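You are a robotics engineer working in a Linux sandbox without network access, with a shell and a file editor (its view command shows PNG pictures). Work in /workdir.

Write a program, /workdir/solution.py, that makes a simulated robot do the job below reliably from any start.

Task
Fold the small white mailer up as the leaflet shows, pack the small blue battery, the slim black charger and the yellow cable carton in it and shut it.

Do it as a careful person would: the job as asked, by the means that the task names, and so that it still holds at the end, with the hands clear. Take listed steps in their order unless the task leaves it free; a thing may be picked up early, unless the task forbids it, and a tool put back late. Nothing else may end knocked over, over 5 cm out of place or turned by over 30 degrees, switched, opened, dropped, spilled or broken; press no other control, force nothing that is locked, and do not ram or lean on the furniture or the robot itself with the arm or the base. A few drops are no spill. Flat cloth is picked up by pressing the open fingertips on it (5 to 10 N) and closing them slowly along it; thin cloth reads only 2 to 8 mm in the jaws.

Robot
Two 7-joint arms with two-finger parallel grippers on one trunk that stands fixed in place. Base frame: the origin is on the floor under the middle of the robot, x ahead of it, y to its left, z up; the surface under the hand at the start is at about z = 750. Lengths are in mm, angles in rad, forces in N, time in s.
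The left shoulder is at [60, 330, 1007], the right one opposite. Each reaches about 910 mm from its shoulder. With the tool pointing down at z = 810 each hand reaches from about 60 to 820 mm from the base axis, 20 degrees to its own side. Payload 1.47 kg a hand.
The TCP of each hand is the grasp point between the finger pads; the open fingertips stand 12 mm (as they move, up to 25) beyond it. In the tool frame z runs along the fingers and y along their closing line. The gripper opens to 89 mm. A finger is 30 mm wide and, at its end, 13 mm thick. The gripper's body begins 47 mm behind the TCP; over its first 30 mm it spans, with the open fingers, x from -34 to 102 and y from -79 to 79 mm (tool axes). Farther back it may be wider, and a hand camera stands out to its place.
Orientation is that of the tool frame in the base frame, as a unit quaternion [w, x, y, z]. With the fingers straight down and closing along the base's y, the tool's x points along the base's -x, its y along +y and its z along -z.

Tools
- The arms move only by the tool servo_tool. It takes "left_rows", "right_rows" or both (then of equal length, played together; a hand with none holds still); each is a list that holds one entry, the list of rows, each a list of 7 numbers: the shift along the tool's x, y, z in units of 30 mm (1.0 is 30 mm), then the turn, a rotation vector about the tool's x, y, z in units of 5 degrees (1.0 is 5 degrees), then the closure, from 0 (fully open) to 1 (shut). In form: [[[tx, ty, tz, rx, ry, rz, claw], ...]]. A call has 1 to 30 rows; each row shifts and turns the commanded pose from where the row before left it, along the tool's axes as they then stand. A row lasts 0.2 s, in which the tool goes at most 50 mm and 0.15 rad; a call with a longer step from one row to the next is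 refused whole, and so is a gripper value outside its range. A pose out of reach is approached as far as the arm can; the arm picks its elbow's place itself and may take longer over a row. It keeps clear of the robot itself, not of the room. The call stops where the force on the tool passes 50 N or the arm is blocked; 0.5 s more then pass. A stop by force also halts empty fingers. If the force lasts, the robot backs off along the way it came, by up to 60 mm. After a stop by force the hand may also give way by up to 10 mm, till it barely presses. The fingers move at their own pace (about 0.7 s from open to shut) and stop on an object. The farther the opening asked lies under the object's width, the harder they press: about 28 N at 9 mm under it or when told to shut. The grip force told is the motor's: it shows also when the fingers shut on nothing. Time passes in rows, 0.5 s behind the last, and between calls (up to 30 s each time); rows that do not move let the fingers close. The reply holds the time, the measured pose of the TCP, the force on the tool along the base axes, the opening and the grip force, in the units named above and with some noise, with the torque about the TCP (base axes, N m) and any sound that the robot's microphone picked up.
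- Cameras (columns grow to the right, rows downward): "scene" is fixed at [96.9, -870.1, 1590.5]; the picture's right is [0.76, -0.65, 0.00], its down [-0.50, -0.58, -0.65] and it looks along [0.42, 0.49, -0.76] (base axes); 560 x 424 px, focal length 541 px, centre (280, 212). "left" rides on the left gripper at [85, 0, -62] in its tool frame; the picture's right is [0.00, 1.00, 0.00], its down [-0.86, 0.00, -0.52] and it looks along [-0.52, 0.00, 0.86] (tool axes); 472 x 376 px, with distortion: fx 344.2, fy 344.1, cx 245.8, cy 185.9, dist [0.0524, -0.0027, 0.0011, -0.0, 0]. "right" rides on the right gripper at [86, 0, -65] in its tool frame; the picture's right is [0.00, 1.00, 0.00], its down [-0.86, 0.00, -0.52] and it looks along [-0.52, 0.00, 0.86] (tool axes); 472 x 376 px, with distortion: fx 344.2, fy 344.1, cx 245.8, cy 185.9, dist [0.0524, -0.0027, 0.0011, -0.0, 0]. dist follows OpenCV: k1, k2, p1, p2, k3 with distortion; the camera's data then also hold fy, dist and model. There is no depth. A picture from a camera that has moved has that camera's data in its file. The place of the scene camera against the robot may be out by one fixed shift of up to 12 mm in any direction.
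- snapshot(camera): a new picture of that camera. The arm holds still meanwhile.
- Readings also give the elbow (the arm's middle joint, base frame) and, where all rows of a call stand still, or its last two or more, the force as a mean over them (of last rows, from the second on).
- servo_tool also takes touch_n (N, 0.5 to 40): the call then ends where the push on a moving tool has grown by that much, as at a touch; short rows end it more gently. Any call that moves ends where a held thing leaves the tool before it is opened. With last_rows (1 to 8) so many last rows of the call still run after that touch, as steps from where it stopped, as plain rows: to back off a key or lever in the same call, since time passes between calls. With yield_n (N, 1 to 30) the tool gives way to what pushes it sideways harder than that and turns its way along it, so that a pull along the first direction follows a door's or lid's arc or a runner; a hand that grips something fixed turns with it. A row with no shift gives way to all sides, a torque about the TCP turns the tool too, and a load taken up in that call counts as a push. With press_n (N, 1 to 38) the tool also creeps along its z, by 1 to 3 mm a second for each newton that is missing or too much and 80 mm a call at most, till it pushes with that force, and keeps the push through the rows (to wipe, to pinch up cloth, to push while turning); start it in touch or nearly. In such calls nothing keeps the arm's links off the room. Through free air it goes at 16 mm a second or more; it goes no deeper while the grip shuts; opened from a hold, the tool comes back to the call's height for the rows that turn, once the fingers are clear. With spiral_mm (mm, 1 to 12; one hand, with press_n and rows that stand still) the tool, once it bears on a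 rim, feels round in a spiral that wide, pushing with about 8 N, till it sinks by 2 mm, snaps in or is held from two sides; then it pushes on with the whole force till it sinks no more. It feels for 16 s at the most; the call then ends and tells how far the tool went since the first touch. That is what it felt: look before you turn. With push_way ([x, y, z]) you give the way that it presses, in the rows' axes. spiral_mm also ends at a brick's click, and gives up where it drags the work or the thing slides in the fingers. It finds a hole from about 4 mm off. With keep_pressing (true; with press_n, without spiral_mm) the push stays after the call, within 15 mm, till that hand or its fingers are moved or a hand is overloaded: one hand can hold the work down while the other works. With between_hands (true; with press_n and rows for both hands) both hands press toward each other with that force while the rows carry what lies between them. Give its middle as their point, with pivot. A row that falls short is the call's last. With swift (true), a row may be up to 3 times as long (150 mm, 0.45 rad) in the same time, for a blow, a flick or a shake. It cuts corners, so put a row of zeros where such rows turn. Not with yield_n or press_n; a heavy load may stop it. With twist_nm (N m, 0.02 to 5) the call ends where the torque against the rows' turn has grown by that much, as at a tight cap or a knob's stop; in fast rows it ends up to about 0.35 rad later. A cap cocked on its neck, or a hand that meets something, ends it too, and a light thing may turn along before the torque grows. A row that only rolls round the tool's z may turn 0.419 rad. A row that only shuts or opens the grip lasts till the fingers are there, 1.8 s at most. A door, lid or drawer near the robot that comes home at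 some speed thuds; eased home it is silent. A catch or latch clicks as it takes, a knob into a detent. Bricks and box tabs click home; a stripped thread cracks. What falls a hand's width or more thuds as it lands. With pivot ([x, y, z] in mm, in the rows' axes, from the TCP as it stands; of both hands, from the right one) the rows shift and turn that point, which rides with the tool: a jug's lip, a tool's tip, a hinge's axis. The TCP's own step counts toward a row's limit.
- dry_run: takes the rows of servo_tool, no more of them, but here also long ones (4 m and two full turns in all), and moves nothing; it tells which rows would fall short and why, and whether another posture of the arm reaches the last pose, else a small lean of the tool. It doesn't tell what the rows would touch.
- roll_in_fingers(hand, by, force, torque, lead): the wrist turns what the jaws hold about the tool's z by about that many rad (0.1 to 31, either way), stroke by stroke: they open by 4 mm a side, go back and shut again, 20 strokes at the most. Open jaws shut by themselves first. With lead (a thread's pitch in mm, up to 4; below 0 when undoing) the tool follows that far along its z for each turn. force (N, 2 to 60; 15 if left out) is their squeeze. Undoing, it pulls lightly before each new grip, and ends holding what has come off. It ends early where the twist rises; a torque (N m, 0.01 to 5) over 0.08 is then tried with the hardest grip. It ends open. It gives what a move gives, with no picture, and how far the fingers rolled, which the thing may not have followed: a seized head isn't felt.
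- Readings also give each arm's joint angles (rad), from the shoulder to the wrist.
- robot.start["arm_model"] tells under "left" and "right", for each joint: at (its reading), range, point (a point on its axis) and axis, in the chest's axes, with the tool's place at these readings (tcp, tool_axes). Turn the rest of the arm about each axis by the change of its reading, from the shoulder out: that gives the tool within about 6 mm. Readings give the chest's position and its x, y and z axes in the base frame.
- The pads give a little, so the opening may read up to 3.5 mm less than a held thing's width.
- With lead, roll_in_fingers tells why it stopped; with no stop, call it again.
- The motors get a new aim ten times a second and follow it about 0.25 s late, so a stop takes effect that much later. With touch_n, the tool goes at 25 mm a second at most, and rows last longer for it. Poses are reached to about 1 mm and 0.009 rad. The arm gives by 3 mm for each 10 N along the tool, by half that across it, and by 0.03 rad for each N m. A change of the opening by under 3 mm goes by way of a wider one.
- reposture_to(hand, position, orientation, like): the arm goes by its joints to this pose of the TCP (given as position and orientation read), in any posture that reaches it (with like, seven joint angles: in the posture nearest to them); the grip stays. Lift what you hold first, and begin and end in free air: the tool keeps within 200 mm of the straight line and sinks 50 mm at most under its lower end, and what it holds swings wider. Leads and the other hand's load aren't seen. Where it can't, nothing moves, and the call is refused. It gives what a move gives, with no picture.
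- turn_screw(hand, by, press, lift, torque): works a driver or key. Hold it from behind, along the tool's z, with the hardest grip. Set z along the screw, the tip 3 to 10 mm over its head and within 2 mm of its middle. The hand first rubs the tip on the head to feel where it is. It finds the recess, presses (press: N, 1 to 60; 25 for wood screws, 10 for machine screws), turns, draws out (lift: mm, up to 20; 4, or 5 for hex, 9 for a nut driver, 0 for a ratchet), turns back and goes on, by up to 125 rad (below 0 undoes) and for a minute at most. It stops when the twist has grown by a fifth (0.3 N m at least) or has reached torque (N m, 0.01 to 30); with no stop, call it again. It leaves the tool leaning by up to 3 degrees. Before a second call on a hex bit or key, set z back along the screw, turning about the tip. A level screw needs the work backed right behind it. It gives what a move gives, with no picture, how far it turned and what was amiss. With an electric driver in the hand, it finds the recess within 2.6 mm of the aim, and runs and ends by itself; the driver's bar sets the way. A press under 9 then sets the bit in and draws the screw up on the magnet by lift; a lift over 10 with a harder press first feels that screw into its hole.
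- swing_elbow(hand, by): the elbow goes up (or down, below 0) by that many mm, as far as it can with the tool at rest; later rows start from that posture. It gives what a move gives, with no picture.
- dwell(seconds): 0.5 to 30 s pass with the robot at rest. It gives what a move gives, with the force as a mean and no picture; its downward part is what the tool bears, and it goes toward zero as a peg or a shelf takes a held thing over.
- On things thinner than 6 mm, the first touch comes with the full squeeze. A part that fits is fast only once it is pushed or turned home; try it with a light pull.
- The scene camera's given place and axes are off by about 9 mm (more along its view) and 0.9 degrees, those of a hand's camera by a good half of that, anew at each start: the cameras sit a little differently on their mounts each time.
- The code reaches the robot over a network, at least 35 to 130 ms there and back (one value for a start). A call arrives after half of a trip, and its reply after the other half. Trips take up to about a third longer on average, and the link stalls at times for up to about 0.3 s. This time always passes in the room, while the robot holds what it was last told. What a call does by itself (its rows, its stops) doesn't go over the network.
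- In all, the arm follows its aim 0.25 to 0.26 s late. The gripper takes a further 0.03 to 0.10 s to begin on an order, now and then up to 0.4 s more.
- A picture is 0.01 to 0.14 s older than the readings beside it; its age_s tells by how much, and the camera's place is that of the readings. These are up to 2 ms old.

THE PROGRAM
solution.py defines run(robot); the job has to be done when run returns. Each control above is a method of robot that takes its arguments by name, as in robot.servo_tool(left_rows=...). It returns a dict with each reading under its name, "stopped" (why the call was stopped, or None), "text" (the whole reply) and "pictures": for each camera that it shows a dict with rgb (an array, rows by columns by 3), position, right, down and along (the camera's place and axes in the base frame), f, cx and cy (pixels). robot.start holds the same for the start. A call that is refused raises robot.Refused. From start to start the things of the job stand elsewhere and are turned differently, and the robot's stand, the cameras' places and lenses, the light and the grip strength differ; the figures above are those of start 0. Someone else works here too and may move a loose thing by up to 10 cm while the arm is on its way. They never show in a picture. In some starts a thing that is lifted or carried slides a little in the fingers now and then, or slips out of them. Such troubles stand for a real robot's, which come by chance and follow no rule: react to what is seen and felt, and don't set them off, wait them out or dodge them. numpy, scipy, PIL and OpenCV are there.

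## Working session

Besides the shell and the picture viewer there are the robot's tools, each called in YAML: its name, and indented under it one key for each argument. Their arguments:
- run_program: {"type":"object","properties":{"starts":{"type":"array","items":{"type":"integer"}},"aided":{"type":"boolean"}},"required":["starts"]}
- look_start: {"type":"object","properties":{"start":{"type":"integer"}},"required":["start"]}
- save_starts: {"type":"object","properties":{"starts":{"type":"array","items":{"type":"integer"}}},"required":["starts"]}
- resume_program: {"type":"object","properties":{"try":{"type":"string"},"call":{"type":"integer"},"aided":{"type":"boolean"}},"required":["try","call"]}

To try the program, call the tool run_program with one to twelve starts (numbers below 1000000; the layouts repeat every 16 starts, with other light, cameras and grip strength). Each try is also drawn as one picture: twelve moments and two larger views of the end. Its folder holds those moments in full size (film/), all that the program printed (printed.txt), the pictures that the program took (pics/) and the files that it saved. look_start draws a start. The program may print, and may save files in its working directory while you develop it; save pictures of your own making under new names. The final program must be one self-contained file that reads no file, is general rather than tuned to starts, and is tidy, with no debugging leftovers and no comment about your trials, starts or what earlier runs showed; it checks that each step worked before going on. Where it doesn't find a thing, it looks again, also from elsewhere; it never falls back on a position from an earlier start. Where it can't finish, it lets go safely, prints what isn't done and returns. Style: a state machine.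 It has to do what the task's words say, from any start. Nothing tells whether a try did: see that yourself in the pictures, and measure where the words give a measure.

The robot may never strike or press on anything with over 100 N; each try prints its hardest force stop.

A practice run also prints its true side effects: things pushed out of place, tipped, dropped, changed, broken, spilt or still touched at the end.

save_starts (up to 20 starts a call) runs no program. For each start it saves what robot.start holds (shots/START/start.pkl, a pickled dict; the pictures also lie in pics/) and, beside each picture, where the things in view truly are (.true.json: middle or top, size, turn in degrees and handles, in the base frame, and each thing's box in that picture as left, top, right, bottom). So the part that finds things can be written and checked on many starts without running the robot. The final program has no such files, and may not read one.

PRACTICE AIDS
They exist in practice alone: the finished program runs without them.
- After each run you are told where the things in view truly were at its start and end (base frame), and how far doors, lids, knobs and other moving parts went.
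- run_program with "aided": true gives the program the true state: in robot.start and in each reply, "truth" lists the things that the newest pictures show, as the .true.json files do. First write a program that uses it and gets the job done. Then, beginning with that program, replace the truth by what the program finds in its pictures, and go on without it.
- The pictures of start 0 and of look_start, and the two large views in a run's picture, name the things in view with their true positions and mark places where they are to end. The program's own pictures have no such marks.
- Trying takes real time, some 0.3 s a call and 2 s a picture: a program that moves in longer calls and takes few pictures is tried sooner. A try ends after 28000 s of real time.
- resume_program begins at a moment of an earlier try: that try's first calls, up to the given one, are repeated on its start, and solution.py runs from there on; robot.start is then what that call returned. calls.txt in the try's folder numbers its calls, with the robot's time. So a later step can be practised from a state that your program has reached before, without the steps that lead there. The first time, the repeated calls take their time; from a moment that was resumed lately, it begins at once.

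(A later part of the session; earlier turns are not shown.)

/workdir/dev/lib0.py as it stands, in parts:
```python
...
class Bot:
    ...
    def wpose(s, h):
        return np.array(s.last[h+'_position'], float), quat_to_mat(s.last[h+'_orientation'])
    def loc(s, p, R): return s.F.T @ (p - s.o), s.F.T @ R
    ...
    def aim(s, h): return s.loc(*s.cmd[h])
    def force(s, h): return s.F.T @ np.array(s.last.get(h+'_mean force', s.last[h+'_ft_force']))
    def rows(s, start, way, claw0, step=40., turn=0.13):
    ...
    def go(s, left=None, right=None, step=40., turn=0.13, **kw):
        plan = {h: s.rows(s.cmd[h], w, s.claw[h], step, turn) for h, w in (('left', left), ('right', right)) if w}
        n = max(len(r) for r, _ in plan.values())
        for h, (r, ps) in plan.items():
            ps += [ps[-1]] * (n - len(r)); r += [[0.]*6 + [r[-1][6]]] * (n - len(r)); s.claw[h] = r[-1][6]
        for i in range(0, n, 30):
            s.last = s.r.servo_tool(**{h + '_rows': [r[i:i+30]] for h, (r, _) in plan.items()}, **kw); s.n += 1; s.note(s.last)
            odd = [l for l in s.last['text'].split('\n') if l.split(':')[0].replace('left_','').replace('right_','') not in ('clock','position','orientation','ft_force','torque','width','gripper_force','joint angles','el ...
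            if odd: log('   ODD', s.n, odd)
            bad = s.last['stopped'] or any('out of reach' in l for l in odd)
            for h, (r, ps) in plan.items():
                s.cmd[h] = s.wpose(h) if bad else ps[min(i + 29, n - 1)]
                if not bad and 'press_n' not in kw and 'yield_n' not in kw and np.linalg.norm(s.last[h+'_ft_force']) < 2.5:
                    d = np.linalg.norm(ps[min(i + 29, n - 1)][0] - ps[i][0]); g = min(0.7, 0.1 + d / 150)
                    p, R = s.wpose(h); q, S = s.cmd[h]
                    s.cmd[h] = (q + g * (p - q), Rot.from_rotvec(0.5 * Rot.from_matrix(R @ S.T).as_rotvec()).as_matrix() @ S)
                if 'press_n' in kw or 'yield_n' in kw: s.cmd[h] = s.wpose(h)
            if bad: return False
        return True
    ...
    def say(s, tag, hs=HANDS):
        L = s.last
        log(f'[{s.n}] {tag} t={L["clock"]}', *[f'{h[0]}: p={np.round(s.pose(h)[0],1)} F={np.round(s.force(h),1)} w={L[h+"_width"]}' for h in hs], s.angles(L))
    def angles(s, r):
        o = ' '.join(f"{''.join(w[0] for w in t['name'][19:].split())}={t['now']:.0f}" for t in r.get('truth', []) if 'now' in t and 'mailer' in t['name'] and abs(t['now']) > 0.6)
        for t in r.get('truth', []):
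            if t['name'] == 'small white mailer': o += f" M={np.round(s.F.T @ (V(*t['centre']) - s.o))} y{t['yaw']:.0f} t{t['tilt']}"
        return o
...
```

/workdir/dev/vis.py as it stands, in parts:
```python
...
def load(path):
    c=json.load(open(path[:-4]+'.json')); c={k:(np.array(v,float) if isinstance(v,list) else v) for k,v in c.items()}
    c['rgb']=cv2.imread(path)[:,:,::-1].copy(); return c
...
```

```bash
cd /workdir; cat dev/geo.py; cat dev/vis.py; cat dev/mont.py; cat dev/build.sh; ls start0 start0/pics
```

```text
import numpy as np, cv2, pickle, math
from scipy.spatial.transform import Rotation as Rot
X,Y,Z=np.eye(3)
def V(*a): return np.array(a,float)
def unit(v): v=np.asarray(v,float); return v/np.linalg.norm(v)
def rot(axis,deg): return Rot.from_rotvec(unit(axis)*math.radians(deg)).as_matrix()
def sind(a): return math.sin(math.radians(a))
def cosd(a): return math.cos(math.radians(a))
def tipz(claw): return float(np.interp(claw,[0,.125,.25,.375,.5,.625,.75,.875,1],[12.1,16.4,19.6,22.0,23.8,24.9,25.4,25.2,24.4]))
def hold(cam,lean_to=0,lean=0):
    """camera azimuth cam (deg from +u, ccw), hand leaning by lean towards azimuth lean_to"""
    x=V(cosd(cam),sind(cam),0); R=np.column_stack([x,np.cross(-Z,x),-Z])
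    return rot(V(-sind(lean_to),cosd(lean_to),0),lean)@R
def at(point,R,claw=1.,off=(0,0,0)): return (V(*point)-R@(V(*off)+V(0,0,tipz(claw))),R,claw)
H=1.4
def panels():
    P={}
    P['base']=(None,None,None,[(-88.2,-51.6),(88.2,-51.6),(88.2,51.6),(-88.2,51.6)])
    P['fw']=('base',(0,-51.6),-X,[(-84.7,-51.6),(84.7,-51.6),(84.7,-114.4),(10.5,-114.4),(7,-106.5),(0,-104),(-7,-106.5),(-10.5,-114.4),(-84.7,-114.4)])
    P['bw']=('base',(0,51.6),X,[(-84.7,51.6),(84.7,51.6),(84.7,114.4),(-84.7,114.4)])
    P['l']=('bw',(0,114.4),X,[(-77.3,114.4),(77.3,114.4),(77.3,214),(-77.3,214)])
    P['tf']=('l',(0,214),X,[(-72,214),(72,214),(72,250),(69,260),(62,266.5),(52,269),(-52,269),(-62,266.5),(-69,260),(-72,250)])
    for s,n in((1,'r'),(-1,'l')):
        m=lambda pts:[(s*a,b) for a,b in pts]
        P[n+'ow']=('base',(s*88.2,0),-s*Y,m([(88.2,-52),(151.3,-52),(151.3,52),(88.2,52)]))
        P[n+'wt']=(n+'ow',(s*151.3,0),-s*Y,m([(151.3,-48.5),(158.1,-48.5),(158.1,48.5),(151.3,48.5)]))
        P[n+'iw']=(n+'wt',(s*158.1,0),-s*Y,m([(158.1,-48.2),(217.7,-45.3),(217.7,-9),(221,-9),(221,9),(217.7,9),(217.7,45.3),(158.1,48.2)]))
        ear=[(84.7,54.3),(130,54.3),(132.5,57),(132.5,95.5),(107.5,110.3),(84.7,111.3)]
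        P[n+'fe']=('fw',(s*84.7,0),-s*Y,m([(a,-b) for a,b in ear]))
        P[n+'be']=('bw',(s*84.7,0),-s*Y,m(ear))
        P[n+'lw']=('l',(s*77.3,0),-s*Y,m([(77.3,116.5),(88,118),(100,124),(112,134),(122,146),(130.5,159),(130.5,186.5),(77.3,205)]))
    return P
PAN=panels()
def frames(ang):
    T={}
    for n,(par,piv,ax,_) in PAN.items():
        if par is None: T[n]=(np.eye(3),np.zeros(3)); continue
        R0,t0=T[par]; R=rot(ax,ang.get(n,0)); c=V(*piv,H)
        T[n]=(R0@R,R0@(c-R@c)+t0)
    return T
def _samples(poly,d=4):
    p=np.array(poly,float); out=[]
    for a,b in zip(p,np.roll(p,-1,0)):
        n=max(1,int(np.linalg.norm(b-a)/2.5)); out+= [a+(b-a)*k/n for k in range(n)]
    for x in np.arange(p[:,0].min(),p[:,0].max(),d):
        for y in np.arange(p[:,1].min(),p[:,1].max(),d):
            if cv2.pointPolygonTest(p.astype('f4'),(x,y),False)>0: out.append((x,y))
    o=np.array(out); return np.c_[o,np.full(len(o),H)]
SAM={n:_samples(v[3]) for n,v in PAN.items()}
def boxes(claw):
    w=44.45*(1-claw); t=tipz(claw); B=[]
    def add(n,lo,hi,R=np.eye(3),o=np.zeros(3)):
        lo,hi=np.minimum(lo,hi),np.maximum(lo,hi); B.append((n,o+R@(lo+hi)/2,R,(hi-lo)/2))
    for s in(1,-1):
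        add('pad%+d'%s,V(-15,s*w,t-42),V(15,s*(w+8.3),t))
        add('back%+d'%s,V(-8,s*w,t-44),V(8,s*(w+13),t-8))
        add('link',V(-9,s*(w+2),t-72),V(9,s*(w+19),t-40))
        add('heel',V(-7,-8,-30),V(7,8,6),rot(X,s*38),V(0,s*(w+11),t-44))
        add('knuckle',V(-8,s*52,-92),V(8,s*80,-45))
    add('body',V(-34,-52,-150),V(34,52,-47))
    add('xbox',V(-56,-20,-135),V(-34,20,-80))
    C=np.column_stack([[0.856,0,0.517],[0,1,0],[-0.517,0,0.856]])
    add('cam',V(-16,-16,-30),V(16,16,2),C,V(85,0,-63))
    add('arm',V(-6,-8,-45),V(6,8,45),rot(Y,48),V(65,0,-112))
    add('wrist',V(-45,-45,-290),V(45,45,-150))
    return B
def sdf(P,pose):
    p,R,claw=pose[:3]; L=(P-p)@R; out={}
    for n,c,S,h in boxes(claw):
        q=np.abs((L-c)@S)-h; d=np.linalg.norm(np.maximum(q,0),axis=1)+np.minimum(q.max(1),0)
        out[n]=min(out.get(n,1e9),d.min())
    return out
_g=np.array([(a,b,c) for a in np.linspace(-1,1,7) for b in np.linspace(-1,1,7) for c in np.linspace(-1,1,7) if max(abs(a),abs(b),abs(c))>.99])
def points(pose):
    p,R,claw=pose[:3]; return {n+str(i):(c+(_g*h)@S.T)@R.T+p for i,(n,c,S,h) in enumerate(boxes(claw))}
def handhand(a,b): return min(min(sdf(np.vstack(list(points(a).values())),b).values()),min(sdf(np.vstack(list(points(b).values())),a).values()))
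def near(pose,ang,lim=12):
    T=frames(ang); out=[]
    for n,(R,t) in T.items():
        for k,d in sdf(SAM[n]@R.T+t,pose).items():
            if d-H<lim: out.append((round(d-H,1),n,k))
    for k,P in points(pose).items():
        if P[:,2].min()<lim: out.append((round(P[:,2].min(),1),'table',k))
    return sorted(out)
def show(out): return ' '.join(f'{n}/{k}:{d:.0f}' for d,n,k in out)
# ---- arm
AM=pickle.load(open('/workdir/shots/0/start.pkl','rb'))['arm_model']
def fk(h,q):
    m=AM[h]; R=np.eye(3); t=np.zeros(3); ax=[];pt=[]
    for i in range(7):
        a,c=V(*m['axis'][i]),V(*m['point'][i]); ax.append(R@a); pt.append(R@c+t+V(0,0,1007))
        S=Rot.from_rotvec(unit(a)*(q[i]-m['at'][i])).as_matrix(); t=t+R@(c-S@c); R=R@S
    return R@V(*m['tcp'])+t+V(0,0,1007),R@np.array(m['tool_axes']).T,np.array(ax),np.array(pt)
def ik(h,p,R,q0,it=80,free7=True):
    q=np.array(q0,float); rg=np.array(AM[h]['range'])
    for _ in range(it):
        a,S,ax,pt=fk(h,q); e=np.r_[(p-a)/300,Rot.from_matrix(R@S.T).as_rotvec()]
        J=np.r_[np.cross(ax,a-pt).T/300,ax.T]; Ji=J.T@np.linalg.inv(J@J.T+1e-3*np.eye(6))
        g=np.zeros(7); g[2]=-0.2*q[2]
        d=Ji@e+(np.eye(7)-np.linalg.pinv(J)@J)@g; q+=d*min(1,0.3/max(abs(d).max(),1e-9))
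        q[:6]=np.clip(q[:6],rg[:6,0],rg[:6,1])
    a,S,_,_=fk(h,q); q[6]=(q[6]+np.pi)%(2*np.pi)-np.pi
    return q,np.linalg.norm(p-a)+300*np.linalg.norm(Rot.from_matrix(R@S.T).as_rotvec())
Q0=[0.5,0,0,2.0,0,1.2,0]
def reach(h,pose,xb=450,yb=30,yaw=-90):
    F=rot(Z,yaw); return ik(h,V(xb,yb,750)+F@pose[0],F@pose[1],Q0)
def draw(ang,poses,az=-60,el=25,size=420,sc=1.1,c0=(0,0,90)):
    d=V(cosd(el)*cosd(az),cosd(el)*sind(az),sind(el)); r=unit(np.cross(Z,d)); up=np.cross(d,r)
    im=np.full((size,size,3),(150,120,70),np.uint8); zb=np.full((size,size),-1e9); yy,xx=np.mgrid[:size,:size]
    def face(P,col):
        P=P-V(*c0); q=np.c_[size/2+sc*P@r,size/2-sc*P@up]; z=P@d
        A=np.c_[q,np.ones(len(q))]; k,_,rk,_=np.linalg.lstsq(A,z,rcond=None)
        m=np.zeros((size,size),'u1'); cv2.fillPoly(m,[np.round(q).astype('i4')],1); cv2.polylines(m,[np.round(q).astype('i4')],True,2)
        zz=np.clip(k[0]*xx+k[1]*yy+k[2],z.min(),z.max()); v=(m>0)&(zz>zb-0.3); zb[v]=zz[v]
        im[v&(m==1)]=col; im[v&(m==2)]=np.array(col)*0.5
    for n,(R,t) in frames(ang).items():
        P=np.c_[np.array(PAN[n][3]),np.full(len(PAN[n][3]),H)]@R.T+t; face(P,np.full(3,190+60*abs(R[:,2]@unit((.3,-.5,.8)))))
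    for j,pose in enumerate(poses):
        p,R,claw=pose[:3]
        for n,c,S,h in boxes(claw):
            for a in range(3):
                for s in(1,-1):
                    P=np.array([np.roll([s,i,k],a) for i,k in((-1,-1),(-1,1),(1,1),(1,-1))])*h
                    face((P@S.T+c)@R.T+p,np.array([(90,120,220),(220,100,90)][j%2])*(0.6+0.13*a))
    return im
def save(n,ims,cols=4):
    ims=list(ims); ims+=[ims[0]*0]*(-len(ims)%cols)
    cv2.imwrite('/workdir/pics/'+n+'.png',np.vstack([np.hstack(ims[i:i+cols]) for i in range(0,len(ims),cols)])[:,:,::-1])
import json,cv2,numpy as np,glob
def load(path):
    c=json.load(open(path[:-4]+'.json')); c={k:(np.array(v,float) if isinstance(v,list) else v) for k,v in c.items()}
    c['rgb']=cv2.imread(path)[:,:,::-1].copy(); return c
def project(c,P):
    P=np.asarray(P,float); d=P-c['position']; z=d@c['along']; x=d@c['right']/z; y=d@c['down']/z
    if 'dist' in c:
        k1,k2,p1,p2,k3=c['dist']; r2=x*x+y*y; g=1+k1*r2+k2*r2*r2+k3*r2**3
        x,y=x*g+2*p1*x*y+p2*(r2+2*x*x),y*g+p1*(r2+2*y*y)+2*p2*x*y
    return np.stack([c['cx']+c['f']*x,c['cy']+c.get('fy',c['f'])*y],-1),z
def ortho(c,o,u,v,ur,vr,s):
    U,V=np.meshgrid(np.arange(ur[0],ur[1],1/s),np.arange(vr[1],vr[0],-1/s))
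    P=np.asarray(o,float)+U[...,None]*np.asarray(u)+V[...,None]*np.asarray(v)
    q,z=project(c,P); q[z<1]=-10
    return cv2.remap(c['rgb'],q[...,0].astype('f4'),q[...,1].astype('f4'),cv2.INTER_CUBIC)
def grid(im,ur,vr,s,step=20):
    im=im.copy()
    for a in range(int(np.ceil(ur[0]/step))*step,ur[1],step):
        x=int((a-ur[0])*s); cv2.putText(im,str(a),(x-8,10),0,0.35,(255,255,0),1)
        for b in range(int(np.ceil(vr[0]/step))*step,vr[1],step):
            y=int((vr[1]-b)*s); im[max(y-1,0):y+1,max(x-1,0):x+1]=(255,0,0); cv2.putText(im,str(b),(0,y+3),0,0.35,(255,255,0),1)
    return im
def save(n,im): cv2.imwrite('/workdir/pics/'+n+'.png',im[:,:,::-1])
import sys,cv2,numpy as np
# usage: mont.py out cols scale files...  (suffix @r rotates 180)
out,cols,sc=sys.argv[1],int(sys.argv[2]),float(sys.argv[3])
ims=[]
for f in sys.argv[4:]:
    r=f.endswith('@r'); f=f[:-2] if r else f
    im=cv2.imread(f)
    if r: im=im[::-1,::-1].copy()
    im=cv2.resize(im,None,fx=sc,fy=sc,interpolation=cv2.INTER_CUBIC if sc>1 else cv2.INTER_AREA)
    cv2.putText(im,f.split('/')[-1][:-4],(4,14),0,0.5,(0,255,255),1); ims.append(im)
H=max(i.shape[0] for i in ims); W=max(i.shape[1] for i in ims)
rows=(len(ims)+cols-1)//cols
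M=np.zeros((rows*H,cols*W,3),np.uint8)
for k,i in enumerate(ims): M[k//cols*H:k//cols*H+i.shape[0],k%cols*W:k%cols*W+i.shape[1]]=i
cv2.imwrite('/workdir/pics/'+out+'.png',M)
#!/bin/bash
cd /workdir/dev; cat "$@" > /workdir/solution.py; python3 -m py_compile /workdir/solution.py
start0:
pics

start0/pics:
000_left.json
000_left.png
000_right.json
000_right.png
000_scene.json
000_scene.png
```

View /workdir/start0/pics/000_scene.png

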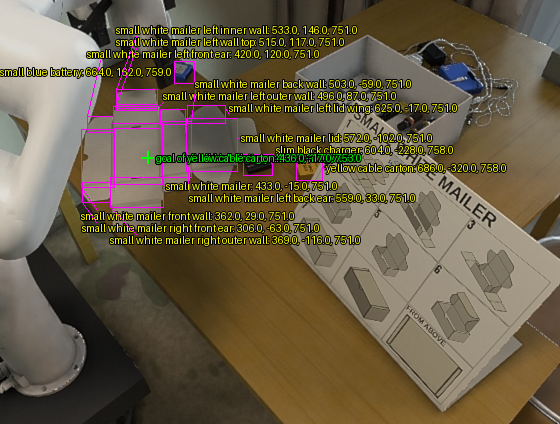

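```bash
cd /workdir; cat dev/e4.py; echo; for r in 008 009 010; do echo == $r; cut -c1-220 runs/${r}_start8/log.txt | tail -30; done; ls runs/010_start8 runs/010_start8/pics; python3 - <<'E'
import json,glob
for s in range(16):
    T={}
    for f in glob.glob(f'/workdir/shots/{s}/pics/*.true.json'):
        d=json.load(open(f))
        L=d if isinstance(d,list) else d.get('things',d)
        for t in L: T[t['name']]=t
    o=[]
    for n in ('small white mailer','small blue battery','slim black charger','yellow cable carton'):
        t=T.get(n); o.append('%s:%s y%s'%(n.split()[-1],[round(x) for x in t['centre'][:2]],round(t['yaw'])) if t else n.split()[-1]+':-')
    print(s,*o)
E
```

```text
def run(robot):
    b = Bot(robot)
    b.go(right=[((450,-150,900), DOWN, 1)])
    out = []
    for d, n, kw in ((0.1,1,{}),(0.3,1,{}),(0.6,1,{}),(1,1,{}),(3,1,{}),(10,1,{}),(3,10,{}),(3,3,dict(touch_n=5)),(30,1,{})):
        E = []
        for i in range(16):
            b.by('right', (0,0,d*(1 if i%2 else -1)), n=n, **kw)
            p, R = b.pose('right'); q, S = b.aim('right')
            E.append([*(p-q), *Rot.from_matrix(R @ S.T).as_rotvec()*1000])
        E = np.array(E)
        log(d, n, kw, 'mean', E.mean(0).round(2), 'sd', E.std(0).round(2), 'dsd', np.diff(E,axis=0).std(0).round(2))
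        log('     z', E[:,2].round(1))

== 008
[3] l touch t=6.4 l: p=[-75.   10.6  27.5] F=[0.1 0.1 0.9] w=0.0 r: p=[  44.3 -135.8   28.3] F=[ 0.3  0.6 -0.6] w=0.0  M=[-0. -1.  1.] y-89 t0
[4] l press t=7.5 l: p=[-74.7  10.4  25.9] F=[-3.2 -4.  14.9] w=0.0 r: p=[  44.3 -136.    28.4] F=[-0.  -0.1 -0.3] w=0.0  M=[-0. -1.  1.] y-89 t0
[5] low t=8.3 r: p=[  44.3 -136.2   24.5] F=[ 0.8 -1.4  3.9] w=0.0  M=[-0. -1.  1.] y-89 t0
[6] r edge t=9.9 l: p=[-74.6  10.5  25.9] F=[-4.5 -5.6 19.9] w=0.0 r: p=[  44.1 -132.    24.3] F=[ 0.4 -1.7  3. ] w=0.0  M=[0. 0. 1.] y-89 t0
[7] r up t=11.5 r: p=[  45.  -128.6   26.8] F=[ 1.5 -3.   0.1] w=0.0 fw=2 M=[1. 1. 1.] y-89 t0
[8] r up t=13.1 r: p=[  45.2 -127.3   32.3] F=[ 1.1 -4.1 -1.8] w=0.0 fw=5 M=[1. 1. 1.] y-89 t0
[9] r up t=14.7 r: p=[  44.3 -121.9   38.5] F=[ 0.1 -0.5 -0.3] w=0.0  M=[1. 1. 1.] y-89 t0
[10] r up t=16.2 r: p=[  44.1 -113.3   42.8] F=[ 0.2 -0.1 -0.9] w=0.0  M=[1. 1. 1.] y-89 t0
[12] push -20 t=18.5 r: p=[ 45.3 -85.7  71.5] F=[-0.   0.1  0.1] w=0.0  M=[1. 2. 1.] y-89 t0
[13]   back t=20.3 r: p=[  43.6 -117.    69.8] F=[-0.  -0.1 -0. ] w=0.0  M=[1. 2. 1.] y-89 t0
[14] push 0 t=22.9 r: p=[ 44.9 -68.5  69.5] F=[-0.3 -0.1  0.1] w=0.0  M=[1. 2. 1.] y-89 t0
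[15]   back t=24.9 r: p=[  44.  -117.2   68.5] F=[ 0.1 -0.3 -0.2] w=0.0  M=[1. 2. 1.] y-89 t0
[16] push 10 t=27.6 r: p=[ 44.5 -56.3  69.6] F=[-0.1  0.2 -0.1] w=0.0  M=[1. 2. 1.] y-89 t0
[17]   back t=29.8 r: p=[  45.3 -116.9   70.1] F=[-0.1 -0.4 -0.3] w=0.0  M=[1. 2. 1.] y-89 t0
[18] push 20 t=32.8 r: p=[ 44.6 -45.5  69.9] F=[-0.1  0.1 -0.1] w=0.0  M=[1. 2. 1.] y-89 t0
[19]   back t=35.0 r: p=[  45.5 -116.6   68.5] F=[ 0.1  0.1 -0.1] w=0.0  M=[1. 2. 1.] y-89 t0
[20] push 30 t=38.0 r: p=[ 44.7 -38.5  67.4] F=[-0. -0. -0.] w=0.0  M=[1. 2. 1.] y-89 t0
[21]   back t=40.1 r: p=[  43.9 -117.2   71.8] F=[ 0.  -0.3 -0. ] w=0.0  M=[1. 2. 1.] y-89 t0
[22] push 40 t=43.5 r: p=[ 46.6 -25.8  68.8] F=[-0.1  0.3 -0. ] w=0.0  M=[1. 2. 1.] y-89 t0
[23]   back t=45.9 r: p=[  44.1 -115.9   70.9] F=[-0.  -0.2  0. ] w=0.0  M=[1. 2. 1.] y-89 t0
[24] push 50 t=49.3 r: p=[ 45.  -16.9  70.2] F=[-0.1  0.1 -0.1] w=0.0  M=[1. 2. 1.] y-89 t0
[25]   back t=51.7 r: p=[  45.7 -116.    68.7] F=[ 0.2 -0.3  0.2] w=0.0  M=[1. 2. 1.] y-89 t0
[26] 10 s t=62.3 r: p=[  45.7 -116.    68.7] F=[-0.1  0.  -0. ] w=0.0  M=[1. 2. 1.] y-89 t0
[26] 40 s t=92.9 r: p=[  45.7 -116.    68.7] F=[0. 0. 0.] w=0.0  M=[1. 2. 1.] y-89 t0
== 009
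[13] low t=19.7 r: p=[  29.2 -132.3   24.8] F=[-0.3  0.6  0.3] w=0.0  M=[2. 3. 1.] y-88 t0
[14] r edge t=21.9 l: p=[-53.7  23.8  25.3] F=[-4.7 -3.2 30. ] w=0.0 r: p=[  29.5 -125.6   25.2] F=[ 2.1 -7.4  3.2] w=0.0  M=[2. 3. 1.] y-88 t0
[15] r up t=23.3 r: p=[  30.3 -124.2   28.1] F=[ 1.7 -8.5 -0.3] w=0.0 fw=2 M=[2. 4. 1.] y-88 t0
[16] r up t=24.7 r: p=[  30.7 -123.2   32.3] F=[ 2.9 -8.9 -0. ] w=0.0 fw=6 M=[3. 5. 1.] y-88 t0
[17] r up t=26.1 r: p=[  30.8 -122.2   37. ] F=[ 2.5 -9.3 -0.6] w=0.0 fw=11 M=[3. 5. 1.] y-88 t0
[18] r up t=27.4 r: p=[  31.  -120.4   42. ] F=[ 2.3 -8.9 -1.5] w=0.0 fw=15 M=[3. 5. 1.] y-88 t0
[19] r up t=28.8 r: p=[  28.7 -108.9   50.7] F=[0.4 0.1 0. ] w=0.0  M=[3. 5. 1.] y-88 t0
[21] low t=31.0 r: p=[  29.5 -130.8   25.2] F=[-0.  -0.2  0.5] w=0.0  M=[3. 5. 1.] y-88 t0
[22] r edge t=33.2 l: p=[-53.3  25.4  25.1] F=[-3.3 -0.7 30.3] w=0.0 r: p=[  29.7 -122.5   24.6] F=[  2.4 -11.1   4.8] w=0.0  M=[3. 6. 1.] y-88 t0
[23] r up t=34.5 r: p=[  31.1 -120.4   26.5] F=[  2.2 -11.5   0.2] w=0.0 fw=2 M=[3. 8. 1.] y-87 t0
[24] r up t=35.9 r: p=[  31.6 -119.1   31.1] F=[  3.6 -13.1   0.1] w=0.0 fw=6 M=[3. 8. 1.] y-87 t0
[25] r up t=37.3 r: p=[  31.8 -117.7   36. ] F=[  3.5 -12.4  -0.3] w=0.0 fw=10 M=[3. 9. 1.] y-86 t0
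[26] r up t=38.7 r: p=[  32.5 -115.8   41. ] F=[  3.8 -12.3  -0.6] w=0.0 fw=15 M=[3. 9. 1.] y-86 t0
[27] r up t=40.1 r: p=[  32.3 -114.1   46.4] F=[  4.8 -11.8  -0. ] w=0.0 fw=20 M=[ 3. 10.  1.] y-86 t0
[29] push -20 t=42.4 r: p=[ 28.3 -78.9  73.9] F=[ 0.3 -0.   0. ] w=0.0 fw=4 M=[ 3. 12.  1.] y-85 t0
[30]   back t=44.1 r: p=[  28.  -104.9   71.7] F=[-0.1 -0.3  0.1] w=0.0 fw=4 M=[ 3. 12.  1.] y-85 t0
[31] push 0 t=46.5 r: p=[ 30.  -61.3  71.1] F=[ 0.1  0.2 -0.1] w=0.0 fw=4 M=[ 3. 12.  1.] y-85 t0
[32]   back t=48.5 r: p=[  28.8 -108.6   71.4] F=[ 0.1 -0.2 -0.1] w=0.0 fw=4 M=[ 3. 12.  1.] y-85 t0
[33] push 10 t=51.1 r: p=[ 28.4 -55.1  70.1] F=[-0.   0.1 -0.1] w=0.0 fw=4 M=[ 3. 12.  1.] y-85 t0
[34]   back t=53.1 r: p=[  29.3 -109.    69.6] F=[-0.  -0.1  0.1] w=0.0 fw=4 M=[ 3. 12.  1.] y-85 t0
[35] push 20 t=55.9 r: p=[ 30.2 -47.4  71.3] F=[ 0.4  0.1 -0.1] w=0.0 fw=4 M=[ 3. 12.  1.] y-85 t0
[36]   back t=58.0 r: p=[  28.8 -110.4   70.3] F=[-0.1 -0.3  0.2] w=0.0 fw=4 M=[ 3. 12.  1.] y-85 t0
[37] push 30 t=61.0 r: p=[ 30.4 -36.5  70.2] F=[ 0.  -0.   0.2] w=0.0 fw=4 M=[ 3. 12.  1.] y-85 t0
[38]   back t=63.2 r: p=[  30.2 -111.    70. ] F=[-0.2 -0.2 -0.1] w=0.0 fw=4 M=[ 3. 12.  1.] y-85 t0
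[39] push 40 t=66.4 r: p=[ 28.8 -27.2  68.1] F=[0.1 0.  0.2] w=0.0 fw=4 M=[ 3. 12.  1.] y-85 t0
[40]   back t=68.8 r: p=[  29.6 -111.9   70.8] F=[ 0.  -0.   0.2] w=0.0 fw=4 M=[ 3. 12.  1.] y-85 t0
[41] push 50 t=72.1 r: p=[ 30.8 -18.2  68.2] F=[-0.1  0.3 -0. ] w=0.0 fw=4 M=[ 3. 12.  1.] y-85 t0
[42]   back t=74.5 r: p=[  30.  -110.4   71. ] F=[-0.1 -0.1 -0.2] w=0.0 fw=4 M=[ 3. 12.  1.] y-85 t0
[43] 10 s t=85.2 r: p=[  30.  -110.3   71. ] F=[0.1 0.1 0. ] w=0.0 fw=4 M=[ 3. 12.  1.] y-85 t0
[43] 40 s t=115.7 r: p=[  30.  -110.4   71. ] F=[-0.  0.  0.] w=0.0 fw=4 M=[ 3. 12.  1.] y-85 t0
== 010
[10] low t=14.2 r: p=[ 36.  -76.7  45.2] F=[-0.5  0.5 -0.5] w=88.7  M=[0. 0. 1.] y-89 t0
   ODD 11 ['right hand out of reach, approached as far as the arm can: row 1 (row 1: joint 7 at its end (1 is at the shoulder); short by 0.0 mm and 0.0 rad)']
[11] r edge t=15.0 l: p=[-74.7  21.   25.2] F=[-5.3 -7.6 31.5] w=0.0 r: p=[ 36.9 -74.   45.1] F=[-0.3 -0.2 -1.1] w=88.7  M=[0. 0. 1.] y-89 t0
   ODD 12 ['right hand out of reach, approached as far as the arm can: row 1 (row 1: joint 7 at its end (1 is at the shoulder); short by 5.0 mm and 0.0 rad)']
[12] r up t=15.8 r: p=[ 36.9 -74.1  45.1] F=[-0.5 -0.1  0.6] w=88.7  M=[0. 0. 1.] y-89 t0
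   ODD 13 ['right hand out of reach, approached as far as the arm can: row 1 (row 1: joint 7 at its end (1 is at the shoulder); short by 11.0 mm and 0.052 rad)']
   ODD 14 ['right hand out of reach, approached as far as the arm can: row 1 (row 1: joint 7 at its end (1 is at the shoulder); short by 25.0 mm and 0.035 rad)']
[14] low t=17.3 r: p=[ 37.8 -73.3  40.5] F=[ 0.   0.8 -0.2] w=88.7  M=[0. 0. 1.] y-89 t0
   ODD 15 ['right hand out of reach, approached as far as the arm can: row 1 (row 1: joint 7 at its end (1 is at the shoulder); short by 0.0 mm and 0.0 rad)']
[15] r edge t=18.1 l: p=[-74.6  21.2  25.2] F=[-5.6 -8.7 31.1] w=0.0 r: p=[ 38.6 -69.8  41. ] F=[ 0.4 -0.2  0.3] w=88.7  M=[0. 0. 1.] y-89 t0
   ODD 16 ['right hand out of reach, approached as far as the arm can: row 1 (row 1: joint 7 at its end (1 is at the shoulder); short by 5.0 mm and 0.0 rad)']
[16] r up t=18.9 r: p=[ 38.5 -70.   40.9] F=[0. 0. 0.] w=88.7  M=[0. 0. 1.] y-89 t0
   ODD 18 ['right hand out of reach, approached as far as the arm can: row 1 (row 1: joint 7 at its end (1 is at the shoulder); short by 40.0 mm and 0.035 rad)']
[18] free t=19.8 r: p=[ 38.5 -69.9  41. ] F=[-0.6 -0.8 -0.1] w=88.7  M=[0. 0. 1.] y-89 t0
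[20] push -20 t=25.9 r: p=[ 29.6 -86.8  69.6] F=[-0.   0.1 -0.2] w=0.0  M=[ 1. -0.  1.] y-89 t0
[21]   back t=27.7 r: p=[  29.3 -111.5   70.3] F=[ 0.2 -0.1  0.1] w=0.0  M=[ 1. -0.  1.] y-89 t0
[22] push 0 t=30.5 r: p=[ 29.4 -67.2  70.3] F=[-0.1  0.1 -0.1] w=0.0  M=[ 1. -0.  1.] y-89 t0
[23]   back t=32.5 r: p=[  29.5 -109.9   69.6] F=[-0.1  0.1  0.2] w=0.0  M=[ 1. -0.  1.] y-89 t0
[24] push 10 t=35.5 r: p=[ 30.1 -56.8  69.8] F=[ 0.  -0.  -0.1] w=0.0  M=[ 1. -0.  1.] y-89 t0
[25]   back t=37.5 r: p=[  29.1 -110.    71.4] F=[ 0.  -0.  -0.1] w=0.0  M=[ 1. -0.  1.] y-89 t0
[26] push 20 t=40.6 r: p=[ 30.5 -47.2  68.8] F=[-0.1 -0.1  0. ] w=0.0  M=[ 1. -0.  1.] y-89 t0
[27]   back t=42.8 r: p=[  29.6 -110.9   69.8] F=[-0.1 -0.4  0.1] w=0.0  M=[1. 1. 1.] y-89 t0
[28] push 30 t=46.2 r: p=[ 28.8 -38.2  68.1] F=[ 0.1 -0.2  0. ] w=0.0  M=[1. 1. 1.] y-89 t0
[29]   back t=48.4 r: p=[  28.3 -112.1   70.3] F=[ 0.4 -0.4 -0.1] w=0.0  M=[1. 1. 1.] y-90 t0
[30] push 40 t=52.0 r: p=[ 31.4 -26.   69.3] F=[-0.1  0.1 -0.2] w=0.0  M=[1. 1. 1.] y-90 t0
[31]   back t=54.4 r: p=[  30.3 -111.1   70.1] F=[-0.3 -0.2 -0.1] w=0.0  M=[1. 1. 1.] y-90 t0
[32] push 50 t=58.1 r: p=[ 31.2 -15.6  68.6] F=[-0.1  0.2  0. ] w=0.0  M=[1. 1. 1.] y-90 t0
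[33]   back t=60.5 r: p=[  29.4 -110.1   68.2] F=[-0.   0.1 -0.1] w=0.0  M=[1. 1. 1.] y-90 t0
[34] 10 s t=71.2 r: p=[  29.5 -110.    68.2] F=[-0.1 -0.   0. ] w=0.0  M=[1. 1. 1.] y-90 t0
[34] 40 s t=101.8 r: p=[  29.5 -110.    68.2] F=[ 0.1  0.  -0. ] w=0.0  M=[1. 1. 1.] y-90 t0
runs/010_start8:
calls.txt
film
film.png
log.txt
pics
printed.txt
solution.py

runs/010_start8/pics:
000_left.json
000_left.png
000_right.json
000_right.png
000_scene.json
000_scene.png
020_scene.json
020_scene.png
043_scene.json
043_scene.png
0 mailer:[433, -15] y-122 battery:[664, 162] y31 charger:[604, -228] y-109 carton:[686, -320] y59
1 mailer:[592, -20] y159 battery:[719, 205] y-171 charger:[636, -304] y56 carton:[799, -206] y-159
2 mailer:[385, 43] y-105 battery:[581, 199] y66 charger:[581, -183] y5 carton:[589, -277] y8
3 mailer:[473, -58] y-69 battery:[569, 198] y-42 charger:[677, -167] y-6 carton:[684, -325] y-42
4 mailer:[515, 186] y159 battery:[636, 347] y-174 charger:[627, -95] y-134 carton:[627, -180] y-80
5 mailer:[436, 34] y-84 battery:[587, 328] y-5 charger:[631, -311] y-91 carton:[707, -158] y-111
6 mailer:[571, 96] y-50 battery:[681, 348] y177 charger:[795, -64] y-29 carton:[789, -208] y-32
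7 mailer:[342, 128] y-119 battery:[525, 342] y60 charger:[621, -92] y51 carton:[520, -169] y-167
8 mailer:[484, 35] y-89 battery:[651, 280] y-34 charger:[575, -246] y107 carton:[587, -321] y-111
9 mailer:[613, 115] y3 battery:[635, 436] y129 charger:[742, -61] y-30 carton:[733, -169] y28
10 mailer:[409, 86] y-121 battery:[665, 170] y-147 charger:[704, -88] y-147 carton:[539, -253] y126
11 mailer:[580, -80] y-83 battery:[708, 208] y17 charger:[728, -272] y-133 carton:[795, -387] y-79
12 mailer:[432, 64] y-77 battery:[669, 242] y46 charger:[610, -81] y92 carton:[590, -194] y-111
13 mailer:[457, -38] y162 battery:[528, 152] y45 charger:[645, -216] y-44 carton:[636, -339] y-56
14 mailer:[480, -29] y-63 battery:[563, 220] y41 charger:[561, -391] y63 carton:[655, -299] y7
15 mailer:[478, 22] y-81 battery:[532, 260] y156 charger:[591, -328] y149 carton:[651, -177] y-46
```

```bash
cd /workdir; python3 dev/mont.py a 4 0.75 shots/{0,1,2,3,4,5,6,7,8,9,10,11,12,13,14,15}/pics/000_scene.png
```

```text
(no output)
```

View /workdir/pics/a.png

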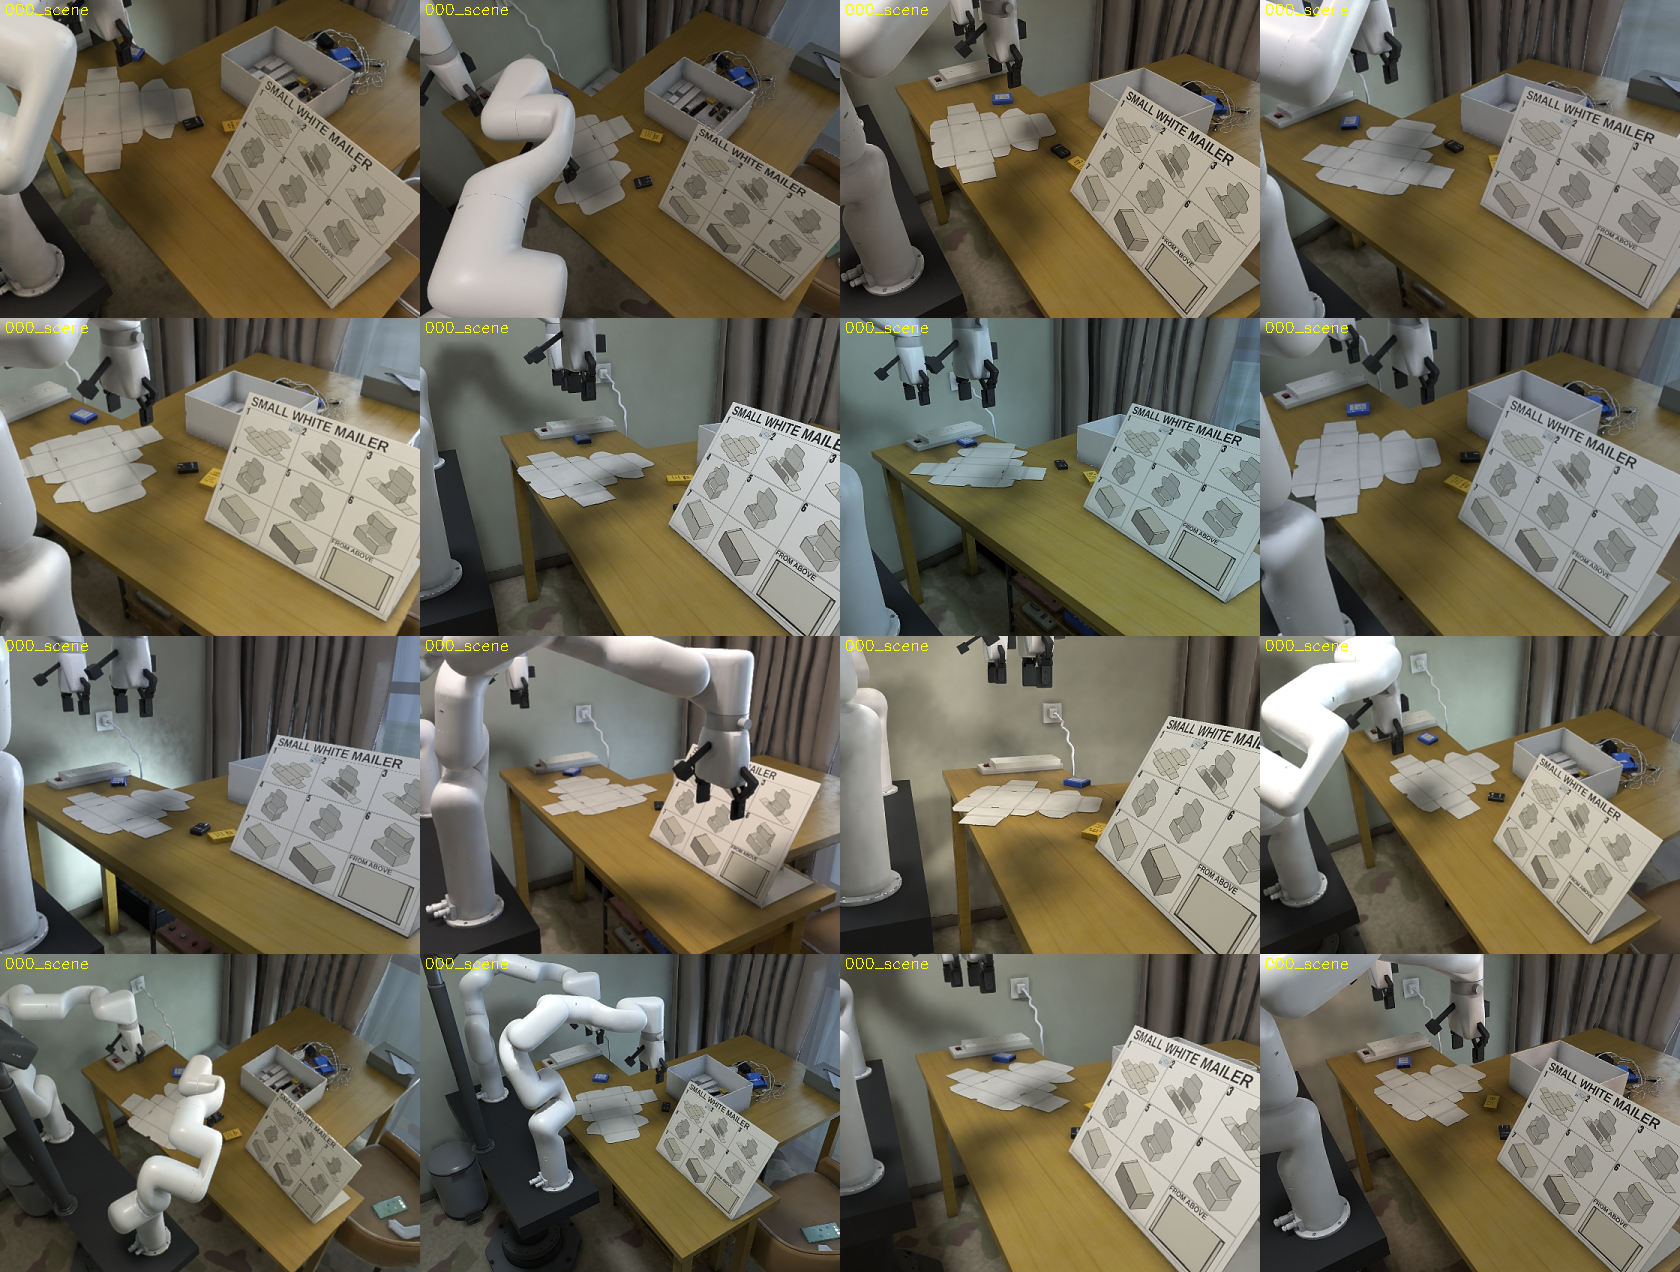

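```bash
cd /workdir; cat > dev/lib1.py <<'E'
import math, time, pickle, sys
from collections import namedtuple
import numpy as np
import cv2
from scipy.spatial.transform import Rotation

X, Y, Z = np.eye(3)
HANDS = ('left', 'right')
SIDE = {'left': -1, 'right': 1}
OTHER = {'left': 'right', 'right': 'left'}
SHOULDER = {'left': np.array([60., 330.]), 'right': np.array([60., -330.])}
_log = open('log.txt', 'w')
def log(*a): print(*a, file=_log, flush=True)
def vec(*a): return np.array(a, float)
def unit(v): return np.asarray(v, float) / np.linalg.norm(v)
def sind(a): return math.sin(math.radians(a))
def cosd(a): return math.cos(math.radians(a))
def wrap(a): return (a + 180) % 360 - 180
def heading(v): return math.degrees(math.atan2(v[1], v[0]))
def flat(azimuth): return vec(cosd(azimuth), sind(azimuth), 0)
def expm(rotvec): return Rotation.from_rotvec(rotvec).as_matrix()
def logm(R): return Rotation.from_matrix(R).as_rotvec()
def rot(axis, deg): return expm(unit(axis) * math.radians(deg))
def tip_length(claw):
    return float(np.interp(claw, np.linspace(0, 1, 9), [12.1, 16.4, 19.6, 22.0, 23.8, 24.9, 25.4, 25.2, 24.4]))
def claw_for(width): return 1 - width / 88.9
def upright(azimuth):
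    x = flat(azimuth)
    return np.column_stack([x, np.cross(-Z, x), -Z])
def grip(camera, lean_to=0., lean=0.):
    return rot(flat(lean_to + 90), lean) @ upright(camera)
def swing_twist(R):
    axis = np.cross(-Z, R[:, 2]); n = np.linalg.norm(axis)
    swing = axis / n * math.atan2(n, -R[2, 2]) if n > 1e-9 else np.zeros(3)
    return swing, heading(expm(-swing) @ R[:, 0])

Way = namedtuple('Way', 'p R claw rows')
def tip_at(point, R, claw=1., off=(0, 0, 0), rows=1):
    return Way(vec(*point) - R @ (vec(*off) + tip_length(claw) * Z), R, claw, rows)
def mirrored(w, side):
    if side > 0: return w
    M = np.diag([-1., 1, 1])
    return w._replace(p=M @ w.p, R=M @ w.R @ np.diag([1., -1, 1]))

class Bot:
    def __init__(s, robot):
        s.r = robot; s.last = robot.start
        s.claw = {h: min(1., max(0., claw_for(robot.start[h+'_width']))) for h in HANDS}
        for h in HANDS:
            if robot.start[h+'_gripper_force'] > 10: s.claw[h] = 1.
        s.n = 0; s.o = vec(0, 0, 0); s.F = np.eye(3); s.truth = {}
        s.cmd = {h: s.wpose(h) for h in HANDS}; s.note(robot.start)
    def note(s, r):
        for t in r.get('truth', []): s.truth[t['name']] = t
    def wpose(s, h):
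        w, x, y, z = s.last[h+'_orientation']
        return vec(*s.last[h+'_position']), Rotation.from_quat([x, y, z, w]).as_matrix()
    def loc(s, p, R): return s.F.T @ (p - s.o), s.F.T @ R
    def pose(s, h): return s.loc(*s.wpose(h))
    def aim(s, h): return Way(*s.loc(*s.cmd[h]), s.claw[h], 1)
    def tip(s, h):
        p, R = s.pose(h); return p + R[:, 2] * tip_length(claw_for(s.last[h+'_width']))
    def force(s, h): return s.F.T @ vec(*s.last.get(h+'_mean force', s.last[h+'_ft_force']))
    def plan(s, h, ways, step, turn):
        p, R = s.cmd[h]; claw = s.claw[h]; poses = []
        swing, az = swing_twist(R)
        bearing = lambda p, R: heading((p - 200 * R[:, 2])[:2] - SHOULDER[h])
        free = bearing(p, R) + math.degrees(s.last[h+'_joint angles'][6])
        az = free + wrap(az - free)
        for w in ways:
            p1, R1 = s.o + s.F @ w.p, s.F @ w.R
            swing1, az1 = swing_twist(R1)
            near = az + wrap(az1 - az); mid = bearing(p1, R1)
            az1 = near if abs(wrap(az1 - az)) < 25 else mid + wrap(az1 - mid)
            claw = claw if w.claw is None else w.claw
            angle = math.hypot(np.linalg.norm(swing1 - swing), math.radians(az1 - az))
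            n = max(w.rows, math.ceil(np.linalg.norm(p1 - p) / step - 1e-6), math.ceil(angle / turn))
            for t in np.arange(1, n + 1) / n:
                poses.append((p + t * (p1 - p), expm(swing + t * (swing1 - swing)) @ upright(az + t * (az1 - az)), claw))
            p, swing, az = p1, swing1, az1
        return poses
    def go(s, ways, step=40., turn=0.12, **kw):
        plan = {h: s.plan(h, w, step, turn) for h, w in ways.items() if w}
        n = max(map(len, plan.values()))
        for ps in plan.values(): ps += [ps[-1]] * (n - len(ps))
        for i in range(0, n, 30):
            rows = {}; dist = {}
            for h, ps in plan.items():
                p, R = s.cmd[h]; out = []; dist[h] = 0
                for p1, R1, claw in ps[i:i+30]:
                    out.append([round(float(x), 5) for x in (*(R.T @ (p1 - p) / 30), *(np.degrees(logm(R.T @ R1)) / 5), claw)])
                    dist[h] += np.linalg.norm(p1 - p); p, R = p1, R1
                rows[h + '_rows'] = [out]; s.claw[h] = claw; s.cmd[h] = (p, R)
            s.last = s.r.servo_tool(**rows, **kw); s.n += 1; s.note(s.last)
            odd = [l for l in s.last['text'].split('\n') if l.split(':')[0].replace('left_','').replace('right_','') not in ('clock','position','orientation','ft_force','torque','width','gripper_force','joint angles','elbow','chest position','chest axes','mean force','still pressing with') and 'allow a turn' not in l and 'as much as was asked' not in l]
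            if odd: log('   ODD', s.n, [o[:170] for o in odd])
            bad = s.last['stopped'] or any('out of reach' in l for l in odd)
            for h in plan:
                p, R = s.wpose(h); q, S = s.cmd[h]
                if bad or 'press_n' in kw or 'yield_n' in kw: s.cmd[h] = (p, R)
                elif np.linalg.norm(s.last[h+'_ft_force']) < 2.5:
                    g = min(0.7, 0.1 + dist[h] / 150)
                    s.cmd[h] = (q + g * (p - q), expm(0.5 * logm(R @ S.T)) @ S)
            if bad: return False
        return True
    def fast(s, ways): return s.go(ways, step=80., turn=0.33, swift=True)
    def shifted(s, h, d=(0, 0, 0), claw=None, rows=1):
        w = s.aim(h); return Way(w.p + vec(*d), w.R, claw, rows)
    def by(s, h, d=(0, 0, 0), claw=None, rows=1, **kw): return s.go({h: [s.shifted(h, d, claw, rows)]}, **kw)
    def way(s, h, d): return [float(x) for x in s.aim(h).R.T @ unit(d)]
    def press(s, h, n, d=-Z, rows=3, keep=True):
        return s.by(h, rows=rows, press_n=n, keep_pressing=keep, push_way=s.way(h, d))
    def snap(s, cam):
        r = s.r.snapshot(camera=cam); s.n += 1; s.note(r); s.shot = r
        return r
    def say(s, tag, hs=HANDS):
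        L = s.last; f = lambda a: '(' + ' '.join('%.1f' % x for x in a) + ')'
        log(f'[{s.n}] {tag} t={L["clock"]}', *[f'{h[0]}: {f(s.tip(h))} F{f(s.force(h))} w{L[h+"_width"]}' for h in hs], s.angles(L))
    def angles(s, r):
        o = ' '.join(f"{''.join(w[0] for w in t['name'][19:].split())}={t['now']:.0f}" for t in r.get('truth', []) if 'now' in t and 'mailer' in t['name'] and abs(t['now']) > 0.6)
        for t in r.get('truth', []):
            if t['name'] == 'small white mailer': o += f" M={np.round(s.F.T @ (vec(*t['centre']) - s.o))} y{t['yaw']:.0f} t{t['tilt']}"
        return o
    def true_frame(s):
        t = s.truth['small white mailer']; s.o = vec(*t['centre'][:2], 750.); s.F = rot(Z, t['yaw'])
E
cat > dev/e5.py <<'E'
def run(robot):
    b = Bot(robot); b.true_frame()
    lift = 'left' if (b.F @ Y)[1] < -0.6 else 'right'; hold = OTHER[lift]; side = SIDE[lift]
    m = lambda w: mirrored(w, side)
    RH = grip(180, 180, 28)
    P = rot(X, 4) @ grip(0, 0, 0); off = (0, 44.45, 0)
    # drag test
    b.fast({hold: [m(tip_at((-35, 5, 90), RH))], lift: [m(tip_at((35, -125, 120), P, 0, off))]}); b.say('over')
    b.go({hold: [m(tip_at((-35, 5, 16), RH))]})
    b.by(hold, (0, 0, -15), step=3, touch_n=3); b.say('touch', [hold])
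    b.press(hold, 12); b.say('press', [hold])
    b.by(hold, (0, 20, 0), rows=4, press_n=12, keep_pressing=True, push_way=b.way(hold, -Z)); b.say('drag', [hold])
    b.true_frame()
    b.press(hold, 32); b.say('press', [hold])
    for N in (5, 9, 14):
        b.go({lift: [m(tip_at((35, -122, 20), P, 0, off)), m(tip_at((35, -120, 6), P, 0, off))]})
        b.by(lift, (0, 0, -8), step=2, touch_n=2); b.say('table', [lift])
        b.by(lift, rows=5, press_n=N, keep_pressing=True, push_way=b.way(lift, Y)); b.say('edge', [lift])
        for a0, a1, wa in ((0, 20, 5), (20, 40, 30), (40, 60, 50)):
            arc = lambda a: vec(0, 62.7 * (1 - cosd(a)), 62.7 * sind(a))
            b.go({lift: [b.shifted(lift, arc(a) - arc(a0)) for a in np.linspace(a0, a1, 4)[1:]]}, press_n=N, keep_pressing=True, push_way=b.way(lift, (0, cosd(wa), -sind(wa)))); b.say(f'N{N} up {a1}')
            if b.truth['small white mailer front wall']['now'] < a1 - 12: break
        b.by(lift, (0, -15, 15), rows=2); b.say('off', [lift])
        b.true_frame()
        if b.truth['small white mailer front wall']['now'] > 25: break
        b.go({lift: [m(tip_at((35, -125, 70), P, 0, off))]})
    b.snap('scene')
E
dev/build.sh lib1.py e5.py
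```

```text
(no output)
```

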